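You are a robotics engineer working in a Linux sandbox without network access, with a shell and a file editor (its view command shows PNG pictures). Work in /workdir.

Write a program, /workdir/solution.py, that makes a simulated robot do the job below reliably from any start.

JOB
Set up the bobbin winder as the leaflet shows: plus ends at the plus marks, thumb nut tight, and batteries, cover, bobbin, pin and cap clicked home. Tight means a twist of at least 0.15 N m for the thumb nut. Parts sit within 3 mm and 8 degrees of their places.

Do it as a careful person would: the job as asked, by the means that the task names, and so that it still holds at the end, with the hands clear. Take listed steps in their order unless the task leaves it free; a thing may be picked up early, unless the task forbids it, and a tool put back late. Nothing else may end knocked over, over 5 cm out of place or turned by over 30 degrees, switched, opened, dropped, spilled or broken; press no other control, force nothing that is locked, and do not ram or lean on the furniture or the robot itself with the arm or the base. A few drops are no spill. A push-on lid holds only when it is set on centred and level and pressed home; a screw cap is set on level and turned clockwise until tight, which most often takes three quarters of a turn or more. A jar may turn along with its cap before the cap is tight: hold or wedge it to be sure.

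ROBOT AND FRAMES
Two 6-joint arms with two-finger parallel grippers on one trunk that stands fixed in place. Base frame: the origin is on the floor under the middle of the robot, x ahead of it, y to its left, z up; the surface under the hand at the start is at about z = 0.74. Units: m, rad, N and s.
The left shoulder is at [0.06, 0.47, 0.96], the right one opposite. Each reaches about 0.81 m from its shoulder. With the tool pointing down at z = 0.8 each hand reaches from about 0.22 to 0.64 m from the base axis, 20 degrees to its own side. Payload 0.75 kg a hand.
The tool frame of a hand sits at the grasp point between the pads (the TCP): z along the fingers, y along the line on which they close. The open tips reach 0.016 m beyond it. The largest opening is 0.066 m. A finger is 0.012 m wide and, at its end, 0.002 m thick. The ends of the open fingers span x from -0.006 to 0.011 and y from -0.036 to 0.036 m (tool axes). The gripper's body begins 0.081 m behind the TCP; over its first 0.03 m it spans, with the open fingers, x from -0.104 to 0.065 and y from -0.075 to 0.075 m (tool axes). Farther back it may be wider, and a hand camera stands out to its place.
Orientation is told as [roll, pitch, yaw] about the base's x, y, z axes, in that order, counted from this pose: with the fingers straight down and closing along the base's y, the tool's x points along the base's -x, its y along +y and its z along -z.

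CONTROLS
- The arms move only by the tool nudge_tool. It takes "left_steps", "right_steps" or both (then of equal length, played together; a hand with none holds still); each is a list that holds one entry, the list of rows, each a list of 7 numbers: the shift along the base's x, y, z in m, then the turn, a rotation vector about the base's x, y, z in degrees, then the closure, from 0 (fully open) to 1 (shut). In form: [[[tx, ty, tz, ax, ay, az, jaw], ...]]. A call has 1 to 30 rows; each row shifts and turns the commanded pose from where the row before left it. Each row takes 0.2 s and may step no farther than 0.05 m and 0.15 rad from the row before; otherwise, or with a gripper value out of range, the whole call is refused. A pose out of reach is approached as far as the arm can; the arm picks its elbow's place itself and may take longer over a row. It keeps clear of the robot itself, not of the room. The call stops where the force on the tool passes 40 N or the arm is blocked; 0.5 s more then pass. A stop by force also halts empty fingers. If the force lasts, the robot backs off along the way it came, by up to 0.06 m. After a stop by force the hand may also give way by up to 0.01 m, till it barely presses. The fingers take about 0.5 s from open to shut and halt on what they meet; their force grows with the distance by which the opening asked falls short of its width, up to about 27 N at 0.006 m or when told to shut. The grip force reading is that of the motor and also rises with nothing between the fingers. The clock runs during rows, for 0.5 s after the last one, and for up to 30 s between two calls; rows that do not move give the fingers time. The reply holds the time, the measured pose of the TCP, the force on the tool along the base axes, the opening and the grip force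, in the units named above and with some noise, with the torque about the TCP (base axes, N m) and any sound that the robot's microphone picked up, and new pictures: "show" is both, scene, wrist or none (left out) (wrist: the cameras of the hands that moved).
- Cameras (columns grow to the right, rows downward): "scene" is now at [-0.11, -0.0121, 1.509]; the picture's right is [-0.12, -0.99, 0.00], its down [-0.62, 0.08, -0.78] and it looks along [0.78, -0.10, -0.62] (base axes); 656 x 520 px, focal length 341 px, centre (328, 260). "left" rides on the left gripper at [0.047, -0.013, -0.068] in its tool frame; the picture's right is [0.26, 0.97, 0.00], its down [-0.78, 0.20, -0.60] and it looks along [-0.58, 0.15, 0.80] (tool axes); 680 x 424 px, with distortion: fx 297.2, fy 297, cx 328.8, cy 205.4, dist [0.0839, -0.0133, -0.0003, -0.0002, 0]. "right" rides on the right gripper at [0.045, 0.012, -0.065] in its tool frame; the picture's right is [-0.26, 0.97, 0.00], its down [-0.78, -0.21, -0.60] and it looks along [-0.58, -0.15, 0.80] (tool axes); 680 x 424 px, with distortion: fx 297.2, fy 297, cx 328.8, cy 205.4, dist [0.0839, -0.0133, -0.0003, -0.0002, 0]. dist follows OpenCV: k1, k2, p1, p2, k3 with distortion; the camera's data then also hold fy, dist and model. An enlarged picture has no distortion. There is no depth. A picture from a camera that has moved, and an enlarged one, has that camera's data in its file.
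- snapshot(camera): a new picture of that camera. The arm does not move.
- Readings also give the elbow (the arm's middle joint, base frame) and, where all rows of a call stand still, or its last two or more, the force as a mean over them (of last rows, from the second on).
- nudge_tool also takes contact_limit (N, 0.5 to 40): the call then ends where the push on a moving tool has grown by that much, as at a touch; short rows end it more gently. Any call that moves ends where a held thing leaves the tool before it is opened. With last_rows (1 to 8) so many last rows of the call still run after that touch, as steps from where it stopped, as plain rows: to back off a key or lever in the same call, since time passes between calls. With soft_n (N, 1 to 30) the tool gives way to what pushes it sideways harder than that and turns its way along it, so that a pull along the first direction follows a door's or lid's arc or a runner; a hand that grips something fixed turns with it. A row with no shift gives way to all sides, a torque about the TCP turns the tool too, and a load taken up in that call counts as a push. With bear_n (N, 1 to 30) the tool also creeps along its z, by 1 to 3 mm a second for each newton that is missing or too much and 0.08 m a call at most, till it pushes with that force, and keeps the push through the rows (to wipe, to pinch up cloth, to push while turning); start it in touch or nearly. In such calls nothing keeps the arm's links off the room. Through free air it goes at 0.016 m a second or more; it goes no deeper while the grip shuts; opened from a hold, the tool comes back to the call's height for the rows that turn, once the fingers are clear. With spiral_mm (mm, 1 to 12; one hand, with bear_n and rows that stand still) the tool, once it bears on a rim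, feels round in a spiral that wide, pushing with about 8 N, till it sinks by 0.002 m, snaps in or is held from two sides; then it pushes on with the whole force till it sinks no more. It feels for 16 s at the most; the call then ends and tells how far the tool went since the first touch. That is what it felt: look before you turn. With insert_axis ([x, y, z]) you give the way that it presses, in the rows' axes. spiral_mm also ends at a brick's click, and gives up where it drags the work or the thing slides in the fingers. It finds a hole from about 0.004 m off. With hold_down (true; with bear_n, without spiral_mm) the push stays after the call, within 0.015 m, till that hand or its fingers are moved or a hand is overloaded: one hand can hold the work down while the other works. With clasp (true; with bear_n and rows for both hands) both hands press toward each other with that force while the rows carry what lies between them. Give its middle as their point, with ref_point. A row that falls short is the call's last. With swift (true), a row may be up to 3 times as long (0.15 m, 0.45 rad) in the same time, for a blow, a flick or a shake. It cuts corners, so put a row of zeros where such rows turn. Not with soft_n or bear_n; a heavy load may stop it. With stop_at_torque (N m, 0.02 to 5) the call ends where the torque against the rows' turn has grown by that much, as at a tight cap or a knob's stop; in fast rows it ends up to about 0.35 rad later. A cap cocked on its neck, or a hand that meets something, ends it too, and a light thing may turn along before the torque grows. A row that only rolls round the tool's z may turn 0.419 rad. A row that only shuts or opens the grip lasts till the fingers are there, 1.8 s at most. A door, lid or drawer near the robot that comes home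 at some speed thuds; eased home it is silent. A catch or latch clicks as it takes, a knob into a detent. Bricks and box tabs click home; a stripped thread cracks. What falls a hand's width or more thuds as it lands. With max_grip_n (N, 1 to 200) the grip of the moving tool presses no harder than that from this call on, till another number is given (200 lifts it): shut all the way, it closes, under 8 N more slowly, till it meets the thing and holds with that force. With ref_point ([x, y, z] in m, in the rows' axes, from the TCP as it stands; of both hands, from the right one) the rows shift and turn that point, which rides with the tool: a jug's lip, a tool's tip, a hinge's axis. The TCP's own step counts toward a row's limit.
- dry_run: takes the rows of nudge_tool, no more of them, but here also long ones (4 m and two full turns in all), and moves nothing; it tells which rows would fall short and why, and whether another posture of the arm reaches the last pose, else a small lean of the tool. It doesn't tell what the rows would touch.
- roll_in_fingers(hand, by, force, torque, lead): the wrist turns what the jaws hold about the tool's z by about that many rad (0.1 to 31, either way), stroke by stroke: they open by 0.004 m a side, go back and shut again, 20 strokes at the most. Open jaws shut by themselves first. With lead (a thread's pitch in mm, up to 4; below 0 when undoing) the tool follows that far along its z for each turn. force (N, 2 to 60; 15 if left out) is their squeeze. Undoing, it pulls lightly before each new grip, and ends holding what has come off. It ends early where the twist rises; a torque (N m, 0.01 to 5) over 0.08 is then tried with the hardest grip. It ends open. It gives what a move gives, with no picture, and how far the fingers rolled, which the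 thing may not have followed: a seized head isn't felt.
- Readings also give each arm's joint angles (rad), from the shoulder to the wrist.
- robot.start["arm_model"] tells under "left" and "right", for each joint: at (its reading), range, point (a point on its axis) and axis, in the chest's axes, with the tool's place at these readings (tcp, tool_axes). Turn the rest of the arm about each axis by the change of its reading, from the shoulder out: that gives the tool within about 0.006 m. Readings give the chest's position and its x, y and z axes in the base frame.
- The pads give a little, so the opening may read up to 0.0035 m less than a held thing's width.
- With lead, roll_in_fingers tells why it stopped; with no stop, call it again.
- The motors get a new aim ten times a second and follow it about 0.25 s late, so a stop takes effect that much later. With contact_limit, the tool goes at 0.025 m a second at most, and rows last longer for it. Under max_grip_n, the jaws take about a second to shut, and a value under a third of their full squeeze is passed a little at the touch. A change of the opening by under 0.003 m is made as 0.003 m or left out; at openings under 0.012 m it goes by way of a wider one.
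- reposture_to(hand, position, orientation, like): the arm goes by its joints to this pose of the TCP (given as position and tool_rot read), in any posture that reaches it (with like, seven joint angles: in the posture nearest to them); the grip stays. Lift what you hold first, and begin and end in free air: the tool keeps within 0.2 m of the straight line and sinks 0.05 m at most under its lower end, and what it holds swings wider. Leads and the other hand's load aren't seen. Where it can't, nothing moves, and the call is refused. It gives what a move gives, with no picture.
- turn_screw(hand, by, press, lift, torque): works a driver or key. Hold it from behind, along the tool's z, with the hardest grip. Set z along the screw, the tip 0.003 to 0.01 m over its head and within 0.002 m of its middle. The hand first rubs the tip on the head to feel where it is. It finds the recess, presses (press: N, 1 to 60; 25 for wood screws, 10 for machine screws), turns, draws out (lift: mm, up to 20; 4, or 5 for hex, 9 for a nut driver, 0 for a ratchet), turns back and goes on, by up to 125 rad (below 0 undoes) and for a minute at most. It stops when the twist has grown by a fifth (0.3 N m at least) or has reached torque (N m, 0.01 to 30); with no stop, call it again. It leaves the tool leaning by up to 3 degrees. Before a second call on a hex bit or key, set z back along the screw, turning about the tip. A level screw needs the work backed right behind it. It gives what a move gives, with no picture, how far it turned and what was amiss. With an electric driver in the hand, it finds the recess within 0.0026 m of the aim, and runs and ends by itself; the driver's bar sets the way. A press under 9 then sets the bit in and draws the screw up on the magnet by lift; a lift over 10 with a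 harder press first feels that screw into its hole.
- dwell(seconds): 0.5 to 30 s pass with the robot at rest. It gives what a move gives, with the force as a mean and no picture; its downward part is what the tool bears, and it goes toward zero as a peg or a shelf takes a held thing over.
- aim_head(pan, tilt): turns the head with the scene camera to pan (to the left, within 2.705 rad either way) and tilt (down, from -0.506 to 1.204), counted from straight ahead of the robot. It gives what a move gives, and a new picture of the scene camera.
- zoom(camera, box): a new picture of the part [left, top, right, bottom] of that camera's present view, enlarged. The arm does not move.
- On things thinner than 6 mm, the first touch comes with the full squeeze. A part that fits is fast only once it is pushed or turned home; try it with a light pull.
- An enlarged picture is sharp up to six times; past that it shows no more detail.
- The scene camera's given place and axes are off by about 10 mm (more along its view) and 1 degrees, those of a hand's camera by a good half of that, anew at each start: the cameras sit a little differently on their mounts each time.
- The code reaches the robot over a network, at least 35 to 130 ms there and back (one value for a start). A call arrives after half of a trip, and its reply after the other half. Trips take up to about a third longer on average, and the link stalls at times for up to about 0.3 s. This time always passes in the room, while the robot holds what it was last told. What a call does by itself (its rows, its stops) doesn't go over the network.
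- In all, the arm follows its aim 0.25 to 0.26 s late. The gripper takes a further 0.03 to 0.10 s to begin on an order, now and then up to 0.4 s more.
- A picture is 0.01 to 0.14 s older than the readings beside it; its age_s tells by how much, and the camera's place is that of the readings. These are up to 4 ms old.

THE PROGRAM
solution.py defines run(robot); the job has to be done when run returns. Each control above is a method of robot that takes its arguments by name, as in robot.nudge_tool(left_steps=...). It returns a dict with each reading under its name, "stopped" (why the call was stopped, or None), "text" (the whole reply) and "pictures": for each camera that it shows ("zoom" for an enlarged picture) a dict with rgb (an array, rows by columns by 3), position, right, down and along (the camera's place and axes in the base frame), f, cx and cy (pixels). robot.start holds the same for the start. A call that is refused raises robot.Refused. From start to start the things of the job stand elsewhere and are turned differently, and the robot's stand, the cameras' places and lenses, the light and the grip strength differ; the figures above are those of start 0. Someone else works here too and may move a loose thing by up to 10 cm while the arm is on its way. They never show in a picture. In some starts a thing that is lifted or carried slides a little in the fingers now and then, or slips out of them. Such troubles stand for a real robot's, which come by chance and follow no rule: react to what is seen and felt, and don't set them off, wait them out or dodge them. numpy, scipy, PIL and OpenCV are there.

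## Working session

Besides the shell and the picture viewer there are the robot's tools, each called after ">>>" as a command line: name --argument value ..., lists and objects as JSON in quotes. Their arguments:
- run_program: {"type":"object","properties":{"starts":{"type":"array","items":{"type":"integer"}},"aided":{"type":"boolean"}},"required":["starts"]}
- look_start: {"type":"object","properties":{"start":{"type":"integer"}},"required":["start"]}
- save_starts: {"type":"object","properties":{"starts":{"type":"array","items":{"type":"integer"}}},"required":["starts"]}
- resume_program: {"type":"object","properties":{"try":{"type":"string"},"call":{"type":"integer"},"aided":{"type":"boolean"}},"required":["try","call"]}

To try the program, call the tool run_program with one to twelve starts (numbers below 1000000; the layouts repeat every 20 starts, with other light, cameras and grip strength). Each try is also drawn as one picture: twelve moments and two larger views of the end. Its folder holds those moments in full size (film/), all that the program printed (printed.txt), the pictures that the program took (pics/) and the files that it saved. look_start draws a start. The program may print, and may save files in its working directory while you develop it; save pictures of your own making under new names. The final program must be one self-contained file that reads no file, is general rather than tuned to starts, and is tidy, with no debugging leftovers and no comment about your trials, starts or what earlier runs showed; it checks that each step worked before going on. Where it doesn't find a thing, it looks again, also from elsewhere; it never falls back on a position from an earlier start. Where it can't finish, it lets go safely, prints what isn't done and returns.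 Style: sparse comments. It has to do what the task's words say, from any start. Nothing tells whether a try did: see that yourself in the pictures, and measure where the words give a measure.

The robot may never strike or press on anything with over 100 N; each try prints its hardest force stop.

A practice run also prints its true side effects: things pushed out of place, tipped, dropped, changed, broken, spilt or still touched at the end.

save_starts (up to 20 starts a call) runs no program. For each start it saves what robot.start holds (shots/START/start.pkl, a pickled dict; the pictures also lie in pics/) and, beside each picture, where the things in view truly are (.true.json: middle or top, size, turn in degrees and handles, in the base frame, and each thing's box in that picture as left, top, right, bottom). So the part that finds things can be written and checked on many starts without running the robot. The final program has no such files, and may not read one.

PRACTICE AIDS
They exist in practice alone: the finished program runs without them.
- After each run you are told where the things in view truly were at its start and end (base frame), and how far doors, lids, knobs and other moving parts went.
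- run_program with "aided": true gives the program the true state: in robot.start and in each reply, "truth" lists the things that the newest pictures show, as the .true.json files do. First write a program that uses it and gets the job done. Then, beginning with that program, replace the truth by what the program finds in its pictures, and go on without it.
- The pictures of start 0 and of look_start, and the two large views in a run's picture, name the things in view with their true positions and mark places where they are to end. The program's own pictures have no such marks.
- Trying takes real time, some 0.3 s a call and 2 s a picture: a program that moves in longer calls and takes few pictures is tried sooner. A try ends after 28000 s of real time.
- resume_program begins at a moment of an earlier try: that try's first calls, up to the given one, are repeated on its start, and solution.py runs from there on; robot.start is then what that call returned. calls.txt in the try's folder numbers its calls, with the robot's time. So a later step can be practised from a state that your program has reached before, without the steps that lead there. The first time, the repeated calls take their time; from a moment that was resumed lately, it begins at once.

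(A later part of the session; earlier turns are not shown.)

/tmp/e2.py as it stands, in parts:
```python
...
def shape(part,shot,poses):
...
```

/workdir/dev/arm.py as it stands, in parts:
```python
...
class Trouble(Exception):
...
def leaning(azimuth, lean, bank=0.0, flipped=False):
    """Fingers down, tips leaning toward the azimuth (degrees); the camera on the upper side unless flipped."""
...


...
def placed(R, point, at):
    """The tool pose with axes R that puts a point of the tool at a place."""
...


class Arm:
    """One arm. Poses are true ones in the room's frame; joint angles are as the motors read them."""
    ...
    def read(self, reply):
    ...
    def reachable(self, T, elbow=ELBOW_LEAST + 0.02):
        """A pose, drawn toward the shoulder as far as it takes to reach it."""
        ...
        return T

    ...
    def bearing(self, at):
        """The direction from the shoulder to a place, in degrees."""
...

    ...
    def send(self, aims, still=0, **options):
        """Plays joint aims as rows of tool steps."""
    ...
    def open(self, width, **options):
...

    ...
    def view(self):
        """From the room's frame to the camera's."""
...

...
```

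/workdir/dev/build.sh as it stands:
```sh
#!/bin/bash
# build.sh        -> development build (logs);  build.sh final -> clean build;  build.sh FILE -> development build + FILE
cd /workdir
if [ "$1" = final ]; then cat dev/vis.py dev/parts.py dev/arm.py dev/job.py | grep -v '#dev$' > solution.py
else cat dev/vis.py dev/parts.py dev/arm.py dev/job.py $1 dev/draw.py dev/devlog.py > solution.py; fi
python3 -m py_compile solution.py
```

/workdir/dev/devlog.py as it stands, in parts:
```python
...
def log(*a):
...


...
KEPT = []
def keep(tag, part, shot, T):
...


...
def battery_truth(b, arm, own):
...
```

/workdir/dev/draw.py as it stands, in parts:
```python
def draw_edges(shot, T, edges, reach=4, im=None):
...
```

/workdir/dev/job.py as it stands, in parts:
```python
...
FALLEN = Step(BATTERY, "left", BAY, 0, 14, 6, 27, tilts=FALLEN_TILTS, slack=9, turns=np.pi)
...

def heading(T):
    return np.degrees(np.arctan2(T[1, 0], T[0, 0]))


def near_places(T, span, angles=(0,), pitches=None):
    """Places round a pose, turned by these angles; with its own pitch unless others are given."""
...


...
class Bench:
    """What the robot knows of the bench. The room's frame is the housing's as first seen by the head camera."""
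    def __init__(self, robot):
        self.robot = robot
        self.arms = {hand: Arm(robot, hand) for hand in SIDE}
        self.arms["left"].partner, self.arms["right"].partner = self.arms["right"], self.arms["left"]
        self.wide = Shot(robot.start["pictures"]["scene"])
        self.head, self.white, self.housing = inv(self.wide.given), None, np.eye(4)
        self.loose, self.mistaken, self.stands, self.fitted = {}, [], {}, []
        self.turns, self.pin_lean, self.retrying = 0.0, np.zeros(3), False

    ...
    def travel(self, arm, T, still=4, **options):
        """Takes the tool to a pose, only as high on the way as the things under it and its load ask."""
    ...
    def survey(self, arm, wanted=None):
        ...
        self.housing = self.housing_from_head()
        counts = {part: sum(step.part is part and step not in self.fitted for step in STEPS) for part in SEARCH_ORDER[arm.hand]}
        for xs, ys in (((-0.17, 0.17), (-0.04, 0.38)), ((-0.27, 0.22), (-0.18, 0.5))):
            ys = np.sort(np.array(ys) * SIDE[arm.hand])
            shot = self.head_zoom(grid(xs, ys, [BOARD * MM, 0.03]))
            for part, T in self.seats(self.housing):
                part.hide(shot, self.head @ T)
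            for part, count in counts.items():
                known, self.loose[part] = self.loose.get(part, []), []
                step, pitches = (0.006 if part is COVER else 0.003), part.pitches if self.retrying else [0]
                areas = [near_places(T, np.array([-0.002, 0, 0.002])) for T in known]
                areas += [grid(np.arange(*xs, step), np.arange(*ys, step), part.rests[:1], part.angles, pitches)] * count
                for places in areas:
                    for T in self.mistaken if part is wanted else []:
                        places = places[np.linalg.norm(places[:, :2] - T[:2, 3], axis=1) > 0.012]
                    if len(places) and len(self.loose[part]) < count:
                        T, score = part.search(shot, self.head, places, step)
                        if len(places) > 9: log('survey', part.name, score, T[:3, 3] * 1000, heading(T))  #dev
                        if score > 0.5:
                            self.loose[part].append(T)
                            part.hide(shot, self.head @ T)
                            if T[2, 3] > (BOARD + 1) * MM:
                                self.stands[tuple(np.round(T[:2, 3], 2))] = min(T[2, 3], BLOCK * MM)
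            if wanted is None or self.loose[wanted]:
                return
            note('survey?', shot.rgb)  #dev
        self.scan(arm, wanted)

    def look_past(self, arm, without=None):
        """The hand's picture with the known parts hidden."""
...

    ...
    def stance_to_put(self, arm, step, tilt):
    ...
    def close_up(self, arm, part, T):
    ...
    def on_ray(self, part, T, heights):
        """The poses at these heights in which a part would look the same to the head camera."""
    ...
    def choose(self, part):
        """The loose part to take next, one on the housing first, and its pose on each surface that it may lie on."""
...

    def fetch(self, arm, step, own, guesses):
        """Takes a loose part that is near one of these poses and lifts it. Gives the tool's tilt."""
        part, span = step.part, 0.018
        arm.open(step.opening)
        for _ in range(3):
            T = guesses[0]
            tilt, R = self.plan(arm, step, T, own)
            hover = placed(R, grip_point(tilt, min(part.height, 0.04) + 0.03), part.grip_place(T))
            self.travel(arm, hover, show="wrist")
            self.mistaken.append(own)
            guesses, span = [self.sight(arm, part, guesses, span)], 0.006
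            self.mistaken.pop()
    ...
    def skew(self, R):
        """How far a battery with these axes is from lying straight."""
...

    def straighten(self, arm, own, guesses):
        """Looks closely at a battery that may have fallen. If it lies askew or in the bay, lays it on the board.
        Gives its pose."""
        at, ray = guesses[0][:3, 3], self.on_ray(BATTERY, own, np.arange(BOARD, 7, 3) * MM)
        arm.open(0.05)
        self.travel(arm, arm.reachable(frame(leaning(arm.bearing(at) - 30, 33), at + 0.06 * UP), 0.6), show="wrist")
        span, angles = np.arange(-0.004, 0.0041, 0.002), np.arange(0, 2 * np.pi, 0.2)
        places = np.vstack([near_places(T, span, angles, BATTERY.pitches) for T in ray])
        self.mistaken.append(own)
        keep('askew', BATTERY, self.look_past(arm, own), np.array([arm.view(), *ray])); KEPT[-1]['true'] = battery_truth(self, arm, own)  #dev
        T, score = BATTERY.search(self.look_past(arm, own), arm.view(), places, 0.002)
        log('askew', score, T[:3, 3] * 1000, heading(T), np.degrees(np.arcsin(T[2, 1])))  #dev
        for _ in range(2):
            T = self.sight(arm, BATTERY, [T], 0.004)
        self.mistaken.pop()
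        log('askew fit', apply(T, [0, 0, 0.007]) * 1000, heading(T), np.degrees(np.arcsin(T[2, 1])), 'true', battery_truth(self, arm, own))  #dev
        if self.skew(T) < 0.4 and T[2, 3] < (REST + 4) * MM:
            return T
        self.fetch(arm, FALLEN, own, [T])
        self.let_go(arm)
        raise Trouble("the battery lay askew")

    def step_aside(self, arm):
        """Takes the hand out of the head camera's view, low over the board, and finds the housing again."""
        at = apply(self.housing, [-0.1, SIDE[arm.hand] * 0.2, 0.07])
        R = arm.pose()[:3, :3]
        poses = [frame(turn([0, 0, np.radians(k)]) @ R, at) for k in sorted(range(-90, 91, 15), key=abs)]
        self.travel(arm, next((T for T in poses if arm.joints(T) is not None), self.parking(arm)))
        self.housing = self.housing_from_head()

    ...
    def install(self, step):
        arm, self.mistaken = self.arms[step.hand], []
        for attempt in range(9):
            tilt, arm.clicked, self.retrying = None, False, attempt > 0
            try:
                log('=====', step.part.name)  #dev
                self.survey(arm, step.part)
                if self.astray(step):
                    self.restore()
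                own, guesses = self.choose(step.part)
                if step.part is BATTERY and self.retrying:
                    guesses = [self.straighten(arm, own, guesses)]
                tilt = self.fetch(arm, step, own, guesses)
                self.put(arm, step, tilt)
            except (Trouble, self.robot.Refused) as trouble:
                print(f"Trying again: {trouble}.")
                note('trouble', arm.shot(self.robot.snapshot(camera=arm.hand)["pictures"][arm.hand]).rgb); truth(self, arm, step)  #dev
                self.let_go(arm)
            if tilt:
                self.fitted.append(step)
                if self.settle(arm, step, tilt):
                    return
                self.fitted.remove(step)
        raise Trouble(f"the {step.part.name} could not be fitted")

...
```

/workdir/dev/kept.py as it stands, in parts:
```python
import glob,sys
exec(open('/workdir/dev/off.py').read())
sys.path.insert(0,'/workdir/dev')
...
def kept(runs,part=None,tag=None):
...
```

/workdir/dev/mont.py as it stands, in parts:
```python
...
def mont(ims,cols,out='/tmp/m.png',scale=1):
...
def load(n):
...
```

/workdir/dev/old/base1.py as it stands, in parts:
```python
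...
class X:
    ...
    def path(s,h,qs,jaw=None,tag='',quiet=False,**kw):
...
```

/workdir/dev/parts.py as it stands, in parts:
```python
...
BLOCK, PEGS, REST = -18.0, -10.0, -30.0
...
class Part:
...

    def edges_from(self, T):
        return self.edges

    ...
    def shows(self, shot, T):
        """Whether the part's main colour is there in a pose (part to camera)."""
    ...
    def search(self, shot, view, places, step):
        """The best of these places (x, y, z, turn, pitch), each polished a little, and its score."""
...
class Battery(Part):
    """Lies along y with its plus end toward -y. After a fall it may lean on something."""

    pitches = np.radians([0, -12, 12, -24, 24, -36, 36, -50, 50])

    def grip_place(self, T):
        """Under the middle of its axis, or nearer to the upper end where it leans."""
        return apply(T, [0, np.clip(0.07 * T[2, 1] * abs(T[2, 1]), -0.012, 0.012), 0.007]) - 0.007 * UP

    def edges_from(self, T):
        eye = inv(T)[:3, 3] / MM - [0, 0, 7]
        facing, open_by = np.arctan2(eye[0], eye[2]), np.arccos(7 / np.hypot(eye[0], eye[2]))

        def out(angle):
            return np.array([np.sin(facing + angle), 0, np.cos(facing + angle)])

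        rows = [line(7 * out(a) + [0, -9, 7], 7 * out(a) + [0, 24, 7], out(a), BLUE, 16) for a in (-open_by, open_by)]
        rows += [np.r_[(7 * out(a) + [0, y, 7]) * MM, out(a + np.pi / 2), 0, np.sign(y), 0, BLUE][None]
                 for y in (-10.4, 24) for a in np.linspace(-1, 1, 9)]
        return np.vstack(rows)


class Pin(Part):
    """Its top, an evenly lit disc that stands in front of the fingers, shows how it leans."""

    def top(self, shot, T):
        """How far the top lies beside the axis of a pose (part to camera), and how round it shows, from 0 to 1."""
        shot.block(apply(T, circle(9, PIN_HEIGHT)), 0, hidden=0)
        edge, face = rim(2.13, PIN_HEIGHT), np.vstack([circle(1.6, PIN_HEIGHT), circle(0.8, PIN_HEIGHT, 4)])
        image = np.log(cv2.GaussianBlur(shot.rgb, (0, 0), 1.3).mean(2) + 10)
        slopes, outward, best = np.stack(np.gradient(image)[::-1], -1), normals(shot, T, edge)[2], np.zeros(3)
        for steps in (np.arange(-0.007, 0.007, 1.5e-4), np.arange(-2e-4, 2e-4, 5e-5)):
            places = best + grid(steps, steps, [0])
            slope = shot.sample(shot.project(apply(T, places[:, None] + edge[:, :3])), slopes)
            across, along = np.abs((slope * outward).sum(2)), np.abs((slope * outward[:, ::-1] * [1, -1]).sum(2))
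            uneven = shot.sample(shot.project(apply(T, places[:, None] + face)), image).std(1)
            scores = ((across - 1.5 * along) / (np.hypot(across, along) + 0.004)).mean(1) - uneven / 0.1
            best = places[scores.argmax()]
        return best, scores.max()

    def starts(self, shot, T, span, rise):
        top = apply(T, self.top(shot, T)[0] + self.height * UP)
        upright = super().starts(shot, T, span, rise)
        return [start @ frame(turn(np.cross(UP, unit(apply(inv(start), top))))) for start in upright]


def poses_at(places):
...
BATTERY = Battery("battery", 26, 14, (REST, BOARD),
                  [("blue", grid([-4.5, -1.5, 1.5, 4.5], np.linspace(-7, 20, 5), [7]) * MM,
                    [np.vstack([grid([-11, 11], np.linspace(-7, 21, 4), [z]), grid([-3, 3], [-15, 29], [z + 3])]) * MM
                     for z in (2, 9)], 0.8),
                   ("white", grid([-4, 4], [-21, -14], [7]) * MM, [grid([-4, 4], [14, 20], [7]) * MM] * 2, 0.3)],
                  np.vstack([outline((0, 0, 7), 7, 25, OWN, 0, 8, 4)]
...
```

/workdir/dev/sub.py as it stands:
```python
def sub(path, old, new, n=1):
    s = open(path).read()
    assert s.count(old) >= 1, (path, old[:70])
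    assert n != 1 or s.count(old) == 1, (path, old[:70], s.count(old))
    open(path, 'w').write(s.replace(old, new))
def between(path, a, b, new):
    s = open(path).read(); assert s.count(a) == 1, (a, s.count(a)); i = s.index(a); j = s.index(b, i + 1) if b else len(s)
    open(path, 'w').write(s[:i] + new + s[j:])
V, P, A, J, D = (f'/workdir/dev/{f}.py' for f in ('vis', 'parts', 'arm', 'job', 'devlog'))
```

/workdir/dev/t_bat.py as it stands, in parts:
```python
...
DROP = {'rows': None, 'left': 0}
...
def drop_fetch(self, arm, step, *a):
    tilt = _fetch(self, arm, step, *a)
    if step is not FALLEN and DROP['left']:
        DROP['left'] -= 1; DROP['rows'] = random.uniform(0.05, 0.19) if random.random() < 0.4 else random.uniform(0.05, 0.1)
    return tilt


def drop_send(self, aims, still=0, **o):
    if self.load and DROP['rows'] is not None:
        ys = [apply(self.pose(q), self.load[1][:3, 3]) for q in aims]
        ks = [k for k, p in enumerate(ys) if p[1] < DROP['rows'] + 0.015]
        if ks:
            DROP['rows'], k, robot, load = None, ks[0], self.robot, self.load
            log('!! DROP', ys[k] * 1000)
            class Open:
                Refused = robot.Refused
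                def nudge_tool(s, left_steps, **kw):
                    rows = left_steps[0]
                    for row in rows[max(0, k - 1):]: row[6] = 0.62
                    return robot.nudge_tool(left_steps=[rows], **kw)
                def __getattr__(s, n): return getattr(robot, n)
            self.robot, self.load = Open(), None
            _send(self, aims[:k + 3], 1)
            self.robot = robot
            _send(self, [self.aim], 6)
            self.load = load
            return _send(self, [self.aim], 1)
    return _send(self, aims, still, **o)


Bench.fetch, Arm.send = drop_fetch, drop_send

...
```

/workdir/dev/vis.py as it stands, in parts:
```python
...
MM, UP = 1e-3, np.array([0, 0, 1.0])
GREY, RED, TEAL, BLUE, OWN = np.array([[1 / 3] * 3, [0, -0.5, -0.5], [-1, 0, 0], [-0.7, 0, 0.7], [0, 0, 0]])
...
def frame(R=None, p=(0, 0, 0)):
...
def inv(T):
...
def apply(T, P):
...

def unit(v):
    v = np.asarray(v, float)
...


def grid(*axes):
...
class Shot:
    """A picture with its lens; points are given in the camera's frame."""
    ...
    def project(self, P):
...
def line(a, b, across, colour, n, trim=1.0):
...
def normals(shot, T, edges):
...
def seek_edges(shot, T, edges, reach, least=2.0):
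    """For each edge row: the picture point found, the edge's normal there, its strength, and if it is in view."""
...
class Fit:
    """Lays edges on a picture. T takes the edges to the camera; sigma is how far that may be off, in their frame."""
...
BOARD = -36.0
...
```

```bash
cd /workdir; cat > dev/bats.sh <<'EOF'
#!/bin/bash
# bats.sh RUN [starts]: short log of the battery drop test
r=$1; shift
for d in /workdir/runs/${r}_start*; do s=${d##*start}; [ $# -gt 0 ] && [[ ! " $* " =~ " $s " ]] && continue; echo "--- $s"; grep -h "DROP\|askew fit\|Trying\|!! OK\|FAILED\|set down\|Traceback\|Error\|stopped'" $d/printed.txt | sed 's/Trying again: the /  > /; s/  */ /g; s/\.[0-9]*//g; s/askew //' | cut -c1-110 | uniq -c | sed 's/^ *1 //; s/^ *//'; done
EOF
chmod +x dev/bats.sh; dev/bats.sh 046
```

```text
--- 161
[25] !! DROP [ 65 172 43]
> battery slipped out
[41] fit [ 60 201 -22] 0 1 true [ 61 201 -23 1 7 45 ]
[55] !! DROP [ 47 140 25]
> battery slipped out
[71] fit [ 61 200 -11] -0 9 true [ 60 200 -23 1 7 45 ]
> fingers did not shut on the battery
[93] fit [ 63 214 -14] -178 9 true [ 63 200 -23 1 7 45 ]
[107] set down [-10 300 -36] 0 -2
> battery lay askew
[128] fit [-11 316 -27] -179 10 true [ -11 317 -29 -178 7 45 ]
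[139] set down [ 70 320 -36] -0 2
> battery lay askew
[159] fit [ 70 317 -23] 0 -0 true [ 70 318 -29 1 7 45 ]
[170] !! nudge_tool {'stopped': 'stopped in row 2 (left hand): the held thing left the tool; the commanded pos
> battery slipped out
[183] fit [ 70 326 -28] 179 30 true [ 70 318 -29 1 7 34 ]
[194] set down [-130 300 -36] -0 15
> battery lay askew
[213] fit [-128 313 -25] 177 -3 true [-129 311 -29 179 7 39 ]
[225] set down [-130 0 -36] -0 -3
> battery lay askew
[243] fit [ 10 201 -22] -0 -0 true [ 10 201 -23 0 2 9 ]
[272] !! OK battery
[285] !! DROP [-123 -5 43]
> battery slipped out
[301] fit [-130 0 -26] -2 12 true [-129 -1 -29 0 7 47 ]
[311] set down [-130 100 -36] 0 2
> battery lay askew
[330] fit [-130 98 -23] 0 0 true [-129 98 -29 1 7 45 ]
[344] !! nudge_tool {'stopped': 'stopped in row 1 (left hand): the held thing left the tool; the commanded pos
> battery slipped out
[357] fit [-129 99 -26] -0 11 true [-128 98 -29 1 7 33 ]
[367] set down [-30 140 -36] 0 -3
> battery lay askew
> battery is not where it was seen
[398] fit [-28 138 -23] 1 -12 true [-28 138 -29 0 7 27 ]
[409] !! nudge_tool {'stopped': 'stopped in row 2 (left hand): the held thing left the tool; the commanded pos
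> battery slipped out
[422] fit [-28 139 -25 ] 0 -0 true [-28 138 -29 1 7 27 ]
[433] !! DROP [-18 96 19]
> battery slipped out
[449] fit [-26 151 -25] -177 3 true [-24 137 -29 2 5 23 ]
[459] !! nudge_tool {'stopped': 'stopped in row 3 (left hand): the held thing left the tool; the commanded pos
> fingers did not shut on the battery
[472] fit [-18 150 -28] -179 11 true [-17 137 -29 1 7 27 ]
[482] set down [-70 260 -36] -0 0
> battery lay askew
[496] !! FAILED the battery could not be fitted
--- 162
[29] !! DROP [26 84 28]
> battery slipped out
[45] fit [ 10 201 -21] -0 0 true [ 14 200 -23 -1 2 9 ]
[58] !! DROP [15 86 23]
> battery slipped out
[74] fit [ 37 155 -22] 2 12 true [ 40 153 -25 2 18 46 ]
[89] set down [-10 300 -36] 0 -2
> battery lay askew
[108] fit [-11 300 -26] 0 2 true [ -5 299 -29 0 7 45 ]
[118] !! nudge_tool {'stopped': 'stopped in row 1 (left hand): the held thing left the tool; the commanded pos
> battery slipped out
[131] fit [ -9 299 -25] -0 3 true [ -3 299 -29 -1 7 27 ]
[169] !! OK battery
> battery is not where it was seen
[190] fit [ 10 160 -21] 3 15 true [ 10 160 -24 4 19 31 ]
[200] set down [-110 320 -36] 0 1
> battery lay askew
> battery is not where it was seen
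[225] fit [-38 278 -26] -15 6 true [-36 278 -29 -14 3 102 ]
[238] set down [ 90 320 -36] -44 1
> battery lay askew
[258] fit [ 89 321 -27] -45 5 true [ 90 321 -29 -45 2 99 ]
[270] set down [-130 60 -36] -59 0
> battery lay askew
[292] fit [-125 53 -26] -60 8 true [-125 51 -29 -59 7 37 ]
[305] set down [-130 120 -36] -14 -0
> battery lay askew
[323] fit [-131 119 -26 ] -15 8 true [-131 118 -29 -14 7 27 ]
[333] set down [-50 140 -36] 0 -2
> battery lay askew
[352] fit [-49 139 -26] -0 7 true [-48 138 -29 0 7 27 ]
[364] !! DROP [-18 71 26]
> battery slipped out
[380] fit [-33 160 -30] 167 36 true [-33 161 -29 170 1 177 ]
> battery is not where it was seen
[391] !! FAILED the battery could not be fitted
--- 163
[23] !! DROP [25 84 26]
> battery slipped out
[39] fit [ 11 201 -21] -0 0 true [ 11 200 -23 0 2 5 ]
[51] !! DROP [ 15 140 20]
> battery slipped out
[67] fit [ 9 199 -19] 1 -13 true [ 9 199 -23 0 5 26 ]
[78] !! nudge_tool {'stopped': 'stopped in row 2 (left hand): the held thing left the tool; the commanded pose
> battery slipped out
[91] fit [ 8 200 -21] -0 0 true [ 8 199 -23 0 7 27 ]
[122] !! OK battery
> battery is not where it was seen
[143] fit [ 39 152 -22] 6 13 true [ 40 150 -25 7 17 30 ]
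[154] set down [-10 320 -36] 0 -2
> battery lay askew
> battery is not where it was seen
[180] fit [ -8 320 -27] 1 19 true [ -3 318 -29 0 7 27 ]
[192] set down [ 90 300 -36] -0 -4
> battery lay askew
> battery is not where it was seen
[220] fit [ 5 265 -24 ] 62 -7 true [ 9 264 -29 61 7 124 ]
[230] !! nudge_tool {'stopped': 'stopped in row 1 (left hand): the held thing left the tool; the commanded pos
> battery slipped out
[243] fit [ 6 265 -24] 62 -5 true [ 9 264 -29 62 7 124 ]
[254] set down [-110 300 -36] 0 3
> battery lay askew
[271] fit [-111 298 -22] 0 -1 true [-106 299 -29 0 7 124 ]
[282] !! nudge_tool {'stopped': 'stopped in row 1 (left hand): the held thing left the tool; the commanded pos
> battery slipped out
[295] fit [-102 300 -23] -0 10 true [-97 299 -29 0 7 57 ]
[308] set down [-130 0 -36] -0 -0
> battery lay askew
[326] !! FAILED the battery could not be fitted
--- 164
[24] !! DROP [ 36 113 28 ]
> battery slipped out
[40] fit [ 62 190 -20] -3 0 true [ 63 190 -23 -3 7 58 ]
[51] !! DROP [25 82 28 ]
> battery slipped out
[67] fit [ 10 201 -21] -0 -0 true [ 12 200 -23 -1 2 9 ]
[99] !! OK battery
Trying again: a place is out of reach
[116] fit [ 44 149 -23] -4 11 true [ 46 149 -25 -4 15 64 ]
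[126] set down [-10 300 -36] -1 -2
> battery lay askew
> battery is not where it was seen
[151] fit [-115 279 -26] -116 6 true [-112 280 -29 -116 2 82 ]
[161] set down [-130 20 -36] 0 1
> battery lay askew
[178] fit [-130 20 -28] 0 -0 true [-130 20 -29 -0 2 81 ]
[189] !! DROP [-125 14 42]
> battery slipped out
[205] fit [-131 22 -28] 0 -1 true [-131 22 -29 -0 2 85 ]
[216] !! DROP [-122 13 45 ]
> battery slipped out
[232] fit [-144 21 -29] -0 3 true [-143 21 -29 -0 7 33 ]
[267] !! OK battery
--- 165
[24] !! DROP [14 55 30]
> battery slipped out
[40] fit [ 7 200 -22 ] 0 -0 true [ 12 199 -23 0 2 7 ]
[51] !! DROP [ 10 140 21]
> battery slipped out
[67] fit [ 5 201 -20] 0 13 true [ 10 199 -23 0 2 9 ]
[79] set down [-10 320 -36] 0 3
> battery lay askew
[96] fit [-10 318 -27 ] 1 7 true [ -3 318 -29 1 2 9 ]
[106] set down [-130 0 -36] 0 0
> battery lay askew
> battery is not where it was seen
[141] fit [ 27 132 -27] -3 18 true [ 30 131 -29 -4 7 49 ]
> fingers did not shut on the battery
[162] fit [ 36 131 -28] -4 2 true [ 39 130 -29 -4 7 30 ]
[200] !! OK battery
[214] !! nudge_tool {'stopped': 'stopped in row 2 (left hand): the held thing left the tool; the commanded pos
> battery slipped out
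[227] fit [-129 -1 -24] -0 -0 true [-129 -0 -29 0 2 9 ]
[239] !! DROP [-124 -7 24]
> battery slipped out
[255] fit [-131 -2 -27] 0 -1 true [-131 -0 -29 0 2 6 ]
[265] !! DROP [-127 -6 39]
> battery slipped out
[281] fit [-130 -0 -27] 0 -0 true [-130 0 -29 0 1 3 ]
[313] !! OK battery
--- 166
[24] !! DROP [27 85 26]
> battery slipped out
[40] fit [ 10 201 -21] 0 0 true [ 12 199 -23 0 2 6 ]
[52] !! DROP [14 84 23]
> battery slipped out
[68] fit [ 44 150 -22] 0 15 true [ 45 148 -25 1 11 13 ]
[80] set down [-10 300 -36] -0 -1
> battery lay askew
[98] fit [-10 310 -27] -177 -27 true [ -8 298 -29 1 2 9 ]
> fingers did not shut on the battery
[121] fit [-10 304 -25] -175 -47 true [ -8 298 -29 1 2 9 ]
> battery is not where it was seen
[142] fit [-11 299 -26] 0 20 true [ -8 298 -29 1 2 9 ]
> fingers did not shut on the battery
[163] fit [ -3 298 -23] 0 -0 true [ -0 299 -29 1 7 52 ]
[202] !! OK battery
> battery or its place is out of reach
[216] fit [ 10 153 -24] 0 21 true [ 12 151 -25 0 13 14 ]
[230] set down [-130 0 -36] -0 -0
> battery lay askew
[249] fit [-128 -0 -25] -1 15 true [-128 -1 -29 -1 2 9 ]
[260] set down [-130 100 -36] 0 3
> battery lay askew
[278] fit [-130 100 -25] 2 15 true [-128 99 -29 0 2 9 ]
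[289] !! nudge_tool {'stopped': 'stopped in row 1 (left hand): the held thing left the tool; the commanded pos
> battery slipped out
[302] fit [-88 111 -22] -175 27 true [-86 100 -29 0 7 39 ]
> fingers did not shut on the battery
[326] fit [-87 114 -24] -179 -5 true [-85 100 -29 0 7 27 ]
[337] !! nudge_tool {'stopped': 'stopped in row 2 (left hand): the held thing left the tool; the commanded pos
> battery slipped out
[350] fit [-87 114 -25 ] -179 2 true [-85 99 -29 0 7 27 ]
[361] !! nudge_tool {'stopped': 'stopped in row 2 (left hand): the held thing left the tool; the commanded pos
> battery slipped out
[374] fit [-84 104 -26] -6 -50 true [-82 100 -29 -0 2 9 ]
> battery is not where it was seen
[395] fit [-84 104 -26] -2 -49 true [-82 100 -29 -0 2 9 ]
> battery is not where it was seen
[401] !! FAILED the battery could not be fitted
```

```bash
cd /workdir; cat dev/kept.py; cat dev/draw.py; cat > dev/ask.py <<'EOF'
exec(open('/workdir/dev/off.py').read())
import glob,sys
def unkeep(k):
    s=Shot.__new__(Shot); s.rgb=cv2.imdecode(k['rgb'],1).astype(np.float32); s.h,s.w=s.rgb.shape[:2]
    s.f,s.c,s.dist,s.white,s.near=k['f'],k['c'],k['dist'],k['white'],True
    s.smooth=cv2.GaussianBlur(s.rgb,(0,0),0.8); s.blocked=cv2.imdecode(k['blocked'],0); return s
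def cases(runs):
    out=[]
    for r in runs:
        for d in sorted(glob.glob(f'/workdir/runs/{r}_start*')):
            K=pickle.load(open(d+'/kept.pkl','rb'))
            for i,k in enumerate(K):
                if k['tag']=='askew':
                    z=K[i+1] if i+1<len(K) and K[i+1]['tag']=='sight' and K[i+1]['call']<=k['call']+1 else None
                    out.append((d.split('start')[-1]+'/'+str(k['call']),k,z))
    return out
EOF
cat > /tmp/v.py <<'EOF'
exec(open('/workdir/dev/ask.py').read())
sys.path.insert(0,'/workdir/dev'); from mont import mont
C=cases(['046']); print(len(C)); ims=[]
for n,k,z in C:
    if n in ('161/69','161/91','161/126','161/181','166/96','166/119','166/300','166/372','163/178','162/72','165/65','164/149') and z:
        ims.append((n,draw_edges(unkeep(z),z['T'],BATTERY.edges_from(z['T']))))
print([n for n,k,z in C][:20],len(ims))
mont(ims,4,scale=0.6)
EOF
python /tmp/v.py
```

```text
import glob,sys
exec(open('/workdir/dev/off.py').read())
sys.path.insert(0,'/workdir/dev')
from mont import mont
PARTS={p.name:p for p in (DISC,WASHER,NUT,BOBBIN,PIN,SPOOL,CAP,COVER,BATTERY)}
def kept(runs,part=None,tag=None):
    for d in sorted(glob.glob('/workdir/runs/'+runs)):
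        try: K=pickle.load(open(d+'/kept.pkl','rb'))
        except FileNotFoundError: continue
        for k in K:
            if part in (None,k['part']) and tag in (None,k['tag']):
                s=Shot(dict(rgb=cv2.imdecode(k['rgb'],1),f=k['f'][0],fy=k['f'][1],cx=k['c'][0]+.5,cy=k['c'][1]+.5,dist=k['dist'],right=[1,0,0],down=[0,1,0],along=[0,0,1],position=[0,0,0]),k['white'],True)
                s.blocked=cv2.imdecode(k['blocked'],0)
                yield f"{k['tag']} {d.split('/')[-1][1:].replace('_start','.')} [{k['call']}]",PARTS[k['part']],s,k['T']


def draw_edges(shot, T, edges, reach=4, im=None):
    if im is None:
        im = shot.rgb.astype(np.uint8).copy()
        im[shot.blocked > 0] = im[shot.blocked > 0] // 2 + np.uint8([0, 0, 60])
    found, normal, strength, free = seek_edges(shot, T, edges, reach)
    uv = shot.project(apply(T, edges[:, :3]))
    for a, b, s, n, fr in zip(uv, found, strength, normal, free):
        if np.abs(a).max() < 3000:
            good = s > 0 and abs((a - b) @ n) < 1.2
            cv2.circle(im, tuple(np.round(a * 16).astype(int)), 16, (0, 255, 0) if good else (255, 0, 0) if fr else (90, 90, 160), -1, cv2.LINE_AA, 4)
    return im


70
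['161/39', '161/69', '161/91', '161/126', '161/157', '161/181', '161/211', '161/241', '161/299', '161/328', '161/355', '161/386', '161/396', '161/420', '161/447', '161/470', '162/43', '162/72', '162/106', '162/129'] 12
```

View /tmp/m.png

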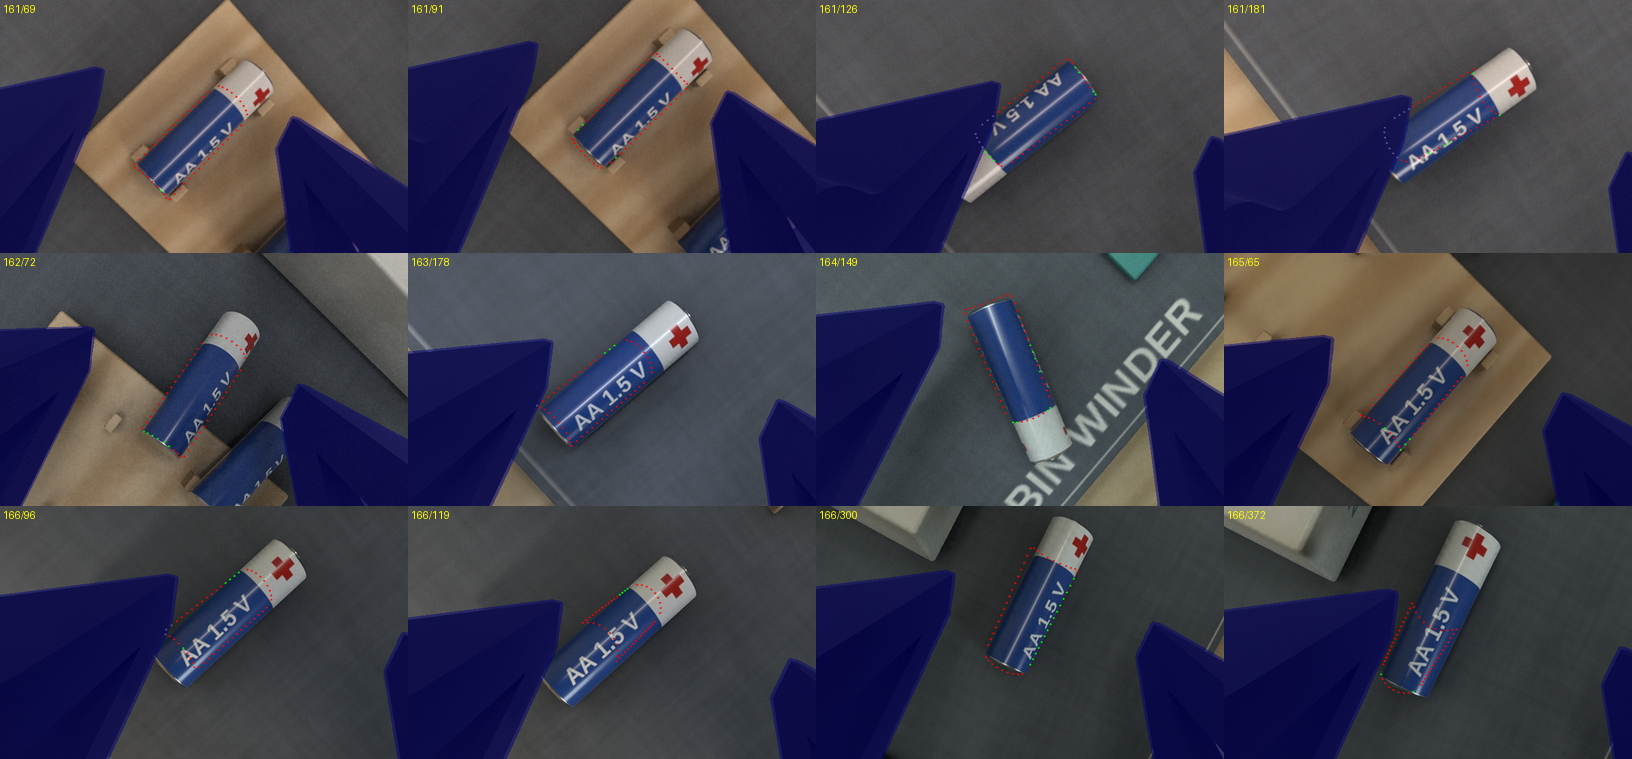

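```bash
cd /workdir; cat > /tmp/v.py <<'EOF'
exec(open('/workdir/dev/ask.py').read())
sys.path.insert(0,'/workdir/dev'); from mont import mont
from multiprocessing import Pool
import time
def edges(T,whole=True):
    eye = inv(T)[:3, 3] / MM - [0, 0, 7]
    facing, open_by = np.arctan2(eye[0], eye[2]), np.arccos(7 / np.hypot(eye[0], eye[2]))
    out=lambda a: np.array([np.sin(facing + a), 0, np.cos(facing + a)])
    rows = [line(7 * out(a) + [0, -9, 7], 7 * out(a) + [0, 24, 7], out(a), BLUE, 16) for a in (-open_by, open_by)]
    rows += [np.r_[(7 * out(a) + [0, y, 7]) * MM, out(a + np.pi / 2), 0, np.sign(y), 0, BLUE][None] for y in (-10.4, 24) for a in np.linspace(-1, 1, 9)]
    rows += [line(7 * out(a) + [0, -24, 7], 7 * out(a) + [0, -11, 7], out(a), OWN, 7) for a in (-open_by, open_by)]
    return np.vstack(rows)
def best(zoom,view,T):
    R=inv(view)@T; mid=frame(None,[0,0.0068,0.007]); c=apply(R,mid[:3,3]); eye=inv(view)[:3,3]; fits=[]
    for flip,pitch,along,depth in grid([0,np.pi],np.radians([0,-15,15,-30,30,-48,48]),[-0.005,0,0.005],[0.93,1,1.07]):
        S=view@poses_at(np.array([[*(eye+(c+along*R[:3,1]-eye)*depth),np.radians(heading(R))+flip,pitch]]))[0]@inv(mid)
        fits.append(Fit(zoom,S,edges(S),[0.005,0.005,0.008,0.15,1e-3,0.15],(9,6,4,2.5,2,1.5)))
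    return max(fits,key=lambda f:f.count),fits
def one(c):
    n,k,z=c
    if not z or k['true'] is None: return None
    zoom=unkeep(z); view=k['T'][0]; t=time.time()
    f,fits=best(zoom,view,z['T']); R=inv(view)@f.T; tr=k['true']
    opp=max(g.count for g in fits if g.T[:3,1]@f.T[:3,1]<0)
    return n,f.count,opp,*(apply(R,[0,0,0.007])*1000-tr[:3]),(heading(R)-tr[3]+180)%360-180,np.degrees(np.arcsin(R[2,1])),tr[2],tr[4],draw_edges(zoom,f.T,edges(f.T))
C=cases(['046'])
with Pool(2) as p: R=[r for r in p.map(one,C) if r]
A=np.array([r[1:-1] for r in R]); lev=(np.abs(A[:,7]+29)<0.7)|(np.abs(A[:,7]+23)<0.7)
good=(np.abs(A[:,5])<10)&(np.abs(A[:,4])<4)&((np.abs(A[:,6])<7)|~lev)
print(len(R),'good',good.sum(),'z err',A[good,4].mean(),A[good,4].std(),'pitch',A[good&lev,6].mean(),A[good&lev,6].std(),'count',np.percentile(A[good,0],[0,10,50]),'margin',np.percentile(A[good,0]-A[good,1],[0,10,50]))
for r,g,l in zip(R,good,lev):
    if not g or not l: print(r[0],np.round(r[1:-1]),'' if g else 'BAD')
bad=[(r[0],r[-1]) for r,g in zip(R,good) if not g][:12]
if bad: mont(bad,4,scale=0.6)
EOF
time python /tmp/v.py
```

```text
67 good 30 z err 2.031309440823912 1.2167828895007218 pitch -0.6006181786524047 4.286554059687341 count [47. 50. 57.] margin [4.  4.9 7. ]
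161/126 [ 44.  41.   0.   1.   7.  -1. -12. -29.   7.] BAD
161/157 [ 53.  47.   1.   1.   5.  -0.  -2. -29.   7.] BAD
161/181 [ 48.  34.  -0.   0.   5.  -0.  -1. -29.   7.] BAD
161/211 [ 60.  50.   1.   2.   6.  -1.  -7. -29.   7.] BAD
161/299 [ 52.  39.  -0.  -0.   6.  -1.  -0. -29.   7.] BAD
161/328 [ 52.  39.  -0.   0.   6.  -0.  -1. -29.   7.] BAD
161/355 [ 57.  44.  -0.   0.   5.   0.  -9. -29.   7.] BAD
161/386 [ 49.  37.  -0.  -0.   3.   0. -10. -29.   7.] BAD
161/396 [ 55.  46.   0.   1.   5.   0.  -2. -29.   7.] BAD
161/420 [ 55.  47.   0.   1.   5.  -1.  -2. -29.   7.] BAD
161/470 [ 55.  49.  -1.   1.   5.  -0.  -2. -29.   7.] BAD
162/72 [ 55.  51.  -3.   2.   4.   1.  10. -25.  18.] 
162/188 [ 61.  51.  -0.   1.   4.  -1.  12. -24.  20.] 
162/290 [ 53.  40.   1.   1.   5.  -1.  -1. -29.   7.] BAD
162/321 [ 54.  43.  -1.   1.   4.  -0.  -7. -29.   7.] BAD
162/350 [ 56.  47.  -0.   1.   4.  -0.  -2. -29.   7.] BAD
162/378 [ 58.  46.  -0.   1.   4.  -1.  -6. -29.   1.] BAD
163/65 [ 57.  51.   0.  -0.   2.   1.  -8. -23.   6.] BAD
163/141 [ 55.  50.  -2.   2.   4.   0.   5. -25.  17.] 
163/169 [ 56.  48.  -5.   1.   4.   0.  -9. -29.   7.] BAD
163/218 [ 54.  45.  -4.   1.   4.   1.  -6. -29.   7.] BAD
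163/241 [ 57.  48.  -3.   2.   6.   1.  -8. -29.   7.] BAD
163/269 [ 52.  42.  -5.  -0.   7.  -0.  -1. -29.   7.] BAD
164/114 [ 51.  46.  -2.   1.   2.  -0.  10. -25.  16.] 
164/149 [ 59.  48.  -3.  -0.   5.   0.  -6. -29.   2.] BAD
165/94 [ 55.  45.  -7.   0.   4.  -0.  -1. -29.   2.] BAD
165/130 [ 52.  45.  -3.   0.   4.  -0.   0. -29.   7.] BAD
165/225 [ 56.  42.  -0.  -1.   4.   0.  -8. -29.   2.] BAD
165/253 [ 55.  43.  -0.  -1.   5.   0.  -1. -29.   2.] BAD
165/279 [ 55.  41.  -0.  -1.   5.   0.  -1. -29.   1.] BAD
166/66 [ 57.  51.  -1.   2.   3.  -1.  11. -25.  12.] 
166/96 [ 48.  40.  -2.   0.   4.  -1. -11. -29.   2.] BAD
166/119 [ 37.  33.  -2.  -6.   5.  -0.   0. -29.   2.] BAD
166/140 [ 52.  41.  -2.   1.   6.  -1.  -1. -29.   2.] BAD
166/161 [ 53.  41.  -2.   1.   6.  -0.  -1. -29.   7.] BAD
166/214 [ 57.  50.  -2.   2.   4.  -0.  16. -25.  13.] 
166/247 [ 55.  41.   0.   0.   5.   1.  -1. -29.   2.] BAD
166/276 [ 55.  43.  -2.   1.   6.   1.  -1. -29.   2.] BAD
166/300 [ 53.  47.  -2.   1.   5.   0.  -1. -29.   7.] BAD
166/324 [ 54.  47.  -2.   1.   5.   1.  -1. -29.   7.] BAD
166/348 [ 54.  47.  -2.   1.   5.  -0.  -1. -29.   7.] BAD
166/372 [ 52.  45.  -2.   0.   2.  -0.   8. -29.   2.] BAD
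166/393 [ 50.  43.  -2.   0.   3.  -0.   9. -29.   2.] BAD
real	0m33.823s
user	1m4.003s
sys	0m0.315s
```

```bash
cd /workdir; cat > /tmp/v2.py <<'EOF'
src=open('/tmp/v.py').read(); exec(src[:src.index("C=cases")])
def E(T,r,y1,y2):
    eye = inv(T)[:3, 3] / MM - [0, 0, 7]
    facing, open_by = np.arctan2(eye[0], eye[2]), np.arccos(r / np.hypot(eye[0], eye[2]))
    out=lambda a: np.array([np.sin(facing + a), 0, np.cos(facing + a)])
    rows = [line(r * out(a) + [0, -9, 7], r * out(a) + [0, 24, 7], out(a), BLUE, 16) for a in (-open_by, open_by)]
    rows += [np.r_[(r * out(a) + [0, y, 7]) * MM, out(a + np.pi / 2), 0, np.sign(y), 0, BLUE][None] for y in (y1, y2) for a in np.linspace(-1, 1, 9)]
    rows += [line(r * out(a) + [0, -24, 7], r * out(a) + [0, -11, 7], out(a), OWN, 7) for a in (-open_by, open_by)]
    return np.vstack(rows)
def meas(c):
    n,k,z=c
    if not z or k['true'] is None or min(abs(k['true'][2]+29),abs(k['true'][2]+23))>0.7: return None
    zoom=unkeep(z); view=k['T'][0]; f,_=best(zoom,view,z['T']); R=inv(view)@f.T; c=apply(R,[0,0,0.007]); eye=inv(view)[:3,3]
    c=eye+(c-eye)*(k['true'][2]*MM-eye[2])/(c-eye)[2]
    S=view@poses_at(np.array([[*(c-0.007*UP),np.radians(heading(R)),0]]))[0]
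    S=Fit(zoom,S,E(S,7.2,-10.4,24)[:32],[0.003,1e-5,1e-5,1e-4,1e-4,0.1]).T
    e=E(S,7.2,-10.4,24); hits,normal,st,seen=seek_edges(zoom,S,e,9); P,uv,nn=normals(zoom,S,e)
    sc=((zoom.project(P+1e-3*e[:,6:9]@S[:3,:3].T)-uv)*normal).sum(1); d=np.where((st>0)&seen,((hits-uv)*normal).sum(1)/sc,np.nan)
    m=lambda a,b: np.nanmedian(d[a:b])
    return k['true'][2],np.linalg.norm(c-eye)*1000,7.2+(m(0,16)+m(16,32))/2,34.4+m(32,41)+m(41,50),7.2+(m(50,57)+m(57,64))/2,(m(0,6)+m(16,22)-m(10,16)-m(26,32))
import warnings; warnings.simplefilter('ignore')
with Pool(2) as p: A=np.array([r for r in p.map(meas,cases(['046'])) if r])
for z in (-29,-23):
    B=A[np.abs(A[:,0]-z)<1]; print(z,len(B),'dist,r,len,r white,taper',np.nanmedian(B[:,1:],0),np.nanpercentile(B[:,1:],[15,85],axis=0).tolist().__repr__()[:0],np.diff(np.nanpercentile(B[:,1:],[16,84],axis=0),axis=0)/2)
EOF
python /tmp/v2.py
```

```text
-29 48 dist,r,len,r white,taper [128.9    7.26  34.55   7.35  -0.  ]  [[12.65  0.05  0.22  0.06  0.04]]
-23 13 dist,r,len,r white,taper [128.61   7.1   34.57   7.36   0.03]  [[10.95  0.04  0.29  0.15  0.05]]
```

```bash
cd /workdir; sed -i 's/7 \* out/7.2 * out/g; s/arccos(7 /arccos(7.2 /; s/for y in (-10.4, 24)/for y in (-10.4, 24.1)/; s/if not g or not l:/if not g:/' /tmp/v.py; python /tmp/v.py
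```

```text
67 good 67 z err 0.6940825649263719 0.8470663623100682 pitch -2.230108934597816 1.790927814714379 count [51.  56.6 63. ] margin [ 4.  9. 13.]
```

```bash
cd /workdir; cat > /tmp/e.py <<'EOF'
exec(open('/workdir/dev/sub.py').read())
sub(P, "pitches = np.radians([0, -12, 12, -24, 24, -36, 36, -50, 50])", "pitches = np.radians([0, -15, 15, -30, 30, -48, 48])")
between(P, '''    def edges_from(self, T):
        eye =''', "class Pin(Part):", '''    def edges_from(self, T, whole=False):
        """The outline of its blue part, or with that of its white end."""
        eye = inv(T)[:3, 3] / MM - [0, 0, 7]
        facing, open_by = np.arctan2(eye[0], eye[2]), np.arccos(7.2 / np.hypot(eye[0], eye[2]))

        def out(angle):
            return np.array([np.sin(facing + angle), 0, np.cos(facing + angle)])

        rows = [line(7.2 * out(a) + [0, start, 7], 7.2 * out(a) + [0, end, 7], out(a), colour, n)
                for start, end, colour, n in ((-9, 24, BLUE, 16), (-24, -11, OWN, 7))[:1 + whole] for a in (-open_by, open_by)]
        rows += [np.r_[(7.2 * out(a) + [0, y, 7]) * MM, out(a + np.pi / 2), 0, np.sign(y), 0, BLUE][None]
                 for y in (-10.4, 24.1) for a in np.linspace(-1, 1, 9)]
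        return np.vstack(rows)

    def locate_anyhow(self, shot, view, T):
        """Lays its edges on an enlarged picture from a rough pose in the room, at any pitch and either way round."""
        blue, eye, fits = frame(None, [0, 0.007, 0.007]), inv(view)[:3, 3], []
        for turned, pitch, along, depth in grid([0, np.pi], self.pitches, [-0.005, 0, 0.005], [0.93, 1, 1.07]):
            at = eye + depth * (apply(T @ blue, [0, along, 0]) - eye)
            start = view @ poses_at(np.array([[*at, np.radians(heading(T)) + turned, pitch]]))[0] @ inv(blue)
            sigma = [0.005, 0.005, 0.008, 0.15, 1e-3, 0.15]
            fits.append(Fit(shot, start, self.edges_from(start, True), sigma, (9, 6, 4, 2.5, 2, 1.5)))
        return max(fits, key=lambda fit: fit.count)


''')
H = '''def heading(T):
    return np.degrees(np.arctan2(T[1, 0], T[0, 0]))


'''
sub(J, H, '')
sub(V, "def unit(v):", H + "def unit(v):")
sub(J, "self.turns, self.pin_lean, self.retrying = 0.0, np.zeros(3), False", "self.turns, self.pin_lean, self.troubled = 0.0, np.zeros(3), False")
sub(J, "part.pitches if self.retrying else [0]", "part.pitches if self.troubled else [0]")
sub(J, "                known, self.loose[part] = self.loose.get(part, []), []\n", "                first, known, self.loose[part] = part not in self.loose, self.loose.get(part, []), []\n")
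sub(J, "                            if T[2, 3] > (BOARD + 1) * MM:\n", "                            if first and T[2, 3] > (BOARD + 1) * MM:\n")
sub(J, '''    def fetch(self, arm, step, own, guesses):
        """Takes a loose part that is near one of these poses and lifts it. Gives the tool's tilt."""
        part, span = step.part, 0.018
''', '''    def fetch(self, arm, step, own, guesses, span):
        """Takes a loose part that is within span of one of these poses and lifts it. Gives the tool's tilt."""
        part = step.part
''')
between(J, "    def straighten(self, arm, own, guesses):", "    def step_aside(self, arm):", '''    def inspect(self, arm, own, at):
        """The pose of a battery that may have fallen, from a close look at a place."""
        arm.open(0.06)
        self.travel(arm, arm.reachable(frame(leaning(arm.bearing(at) - 30, 33), at + 0.06 * UP), 0.6), show="wrist")
        span, angles, view = np.arange(-0.009, 0.0091, 0.003), np.arange(0, 2 * np.pi, 0.2), arm.view()
        ray = self.on_ray(BATTERY, own, np.arange(BOARD, 7, 6) * MM)
        places = np.vstack([near_places(T, span, angles, BATTERY.pitches) for T in ray])
        T, score = BATTERY.search(self.look_past(arm, own), view, places, 0.003)
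        keep('askew', BATTERY, self.look_past(arm, own), np.array([arm.view(), *ray])); KEPT[-1]['true'] = battery_truth(self, arm, own)  #dev
        zoom = self.close_up(arm, BATTERY, view @ T)
        keep('sight', BATTERY, zoom, view @ T)  #dev
        fit = BATTERY.locate_anyhow(zoom, view, T)
        T = inv(view) @ fit.T; log('askew fit', round(score * 100), fit.count, apply(T, [0, 0, 0.007]) * 1000, heading(T), np.degrees(np.arcsin(T[2, 1])), 'true', battery_truth(self, arm, own))  #dev
        if fit.count < 28 or not BATTERY.shows(zoom, fit.T):
            self.mistaken.append(own)
            raise Trouble("the battery is not where it was seen")
        return inv(view) @ fit.T

    def take(self, arm, step):
        """Takes the next part and gives the tool's tilt. A battery that lies askew or in the bay is first laid on the board."""
        own, guesses = self.choose(step.part)
        if step.part is not BATTERY or not self.troubled:
            return self.fetch(arm, step, own, guesses, 0.018)
        T = self.inspect(arm, own, guesses[0][:3, 3])
        if self.skew(T) < 0.4 and T[2, 3] < (REST + 4) * MM:
            return self.fetch(arm, step, own, [T], 0.006)
        self.fetch(arm, FALLEN, own, [T], 0.006)
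        raise Trouble("the battery lay askew")

''')
sub(J, '''            tilt, arm.clicked, self.retrying = None, False, attempt > 0
''', '''            tilt, arm.clicked, self.troubled = None, False, self.troubled or attempt > 0
''')
sub(J, '''                own, guesses = self.choose(step.part)
                if step.part is BATTERY and self.retrying:
                    guesses = [self.straighten(arm, own, guesses)]
                tilt = self.fetch(arm, step, own, guesses)
''', '''                tilt = self.take(arm, step)
''')
s = open('/workdir/dev/t_bat.py').read()
s = s.replace("DROP['rows'] = random.uniform(0.05, 0.19) if random.random() < 0.4 else random.uniform(0.05, 0.1)", "DROP['rows'] = random.uniform(0.05, 0.15) if random.random() < 0.3 else -1")
s = s.replace("rows[max(0, k - 1):]", "rows[k + 1:]").replace("aims[:k + 3], 1)", "aims[:k + 5], 2)")
s = s.replace("Bench.fetch, Arm.send =", '''_line_up = Bench.line_up


def drop_line_up(self, arm, step, tilt):
    if DROP['rows'] == -1:
        DROP['rows'] = None
        R, load = self.stance_to_put(arm, step, tilt)[1], arm.load
        at = step.mouth + [random.uniform(-0.012, 0.02), random.uniform(-0.012, 0.035), random.uniform(0.015, 0.03)]
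        self.travel(arm, placed(R, load[1][:3, 3], apply(self.housing, at)), 1)
        log('!! DROP', at * 1000)
        arm.open(0.026); arm.jaw = 1.0; arm.send([arm.aim], 6); arm.load = load; arm.send([arm.aim], 1)
    return _line_up(self, arm, step, tilt)


Bench.line_up = drop_line_up
Bench.fetch, Arm.send =''')
open('/workdir/dev/t_bat.py', 'w').write(s)
EOF
python /tmp/e.py; dev/build.sh dev/t_bat.py
```

```text
(no output)
```

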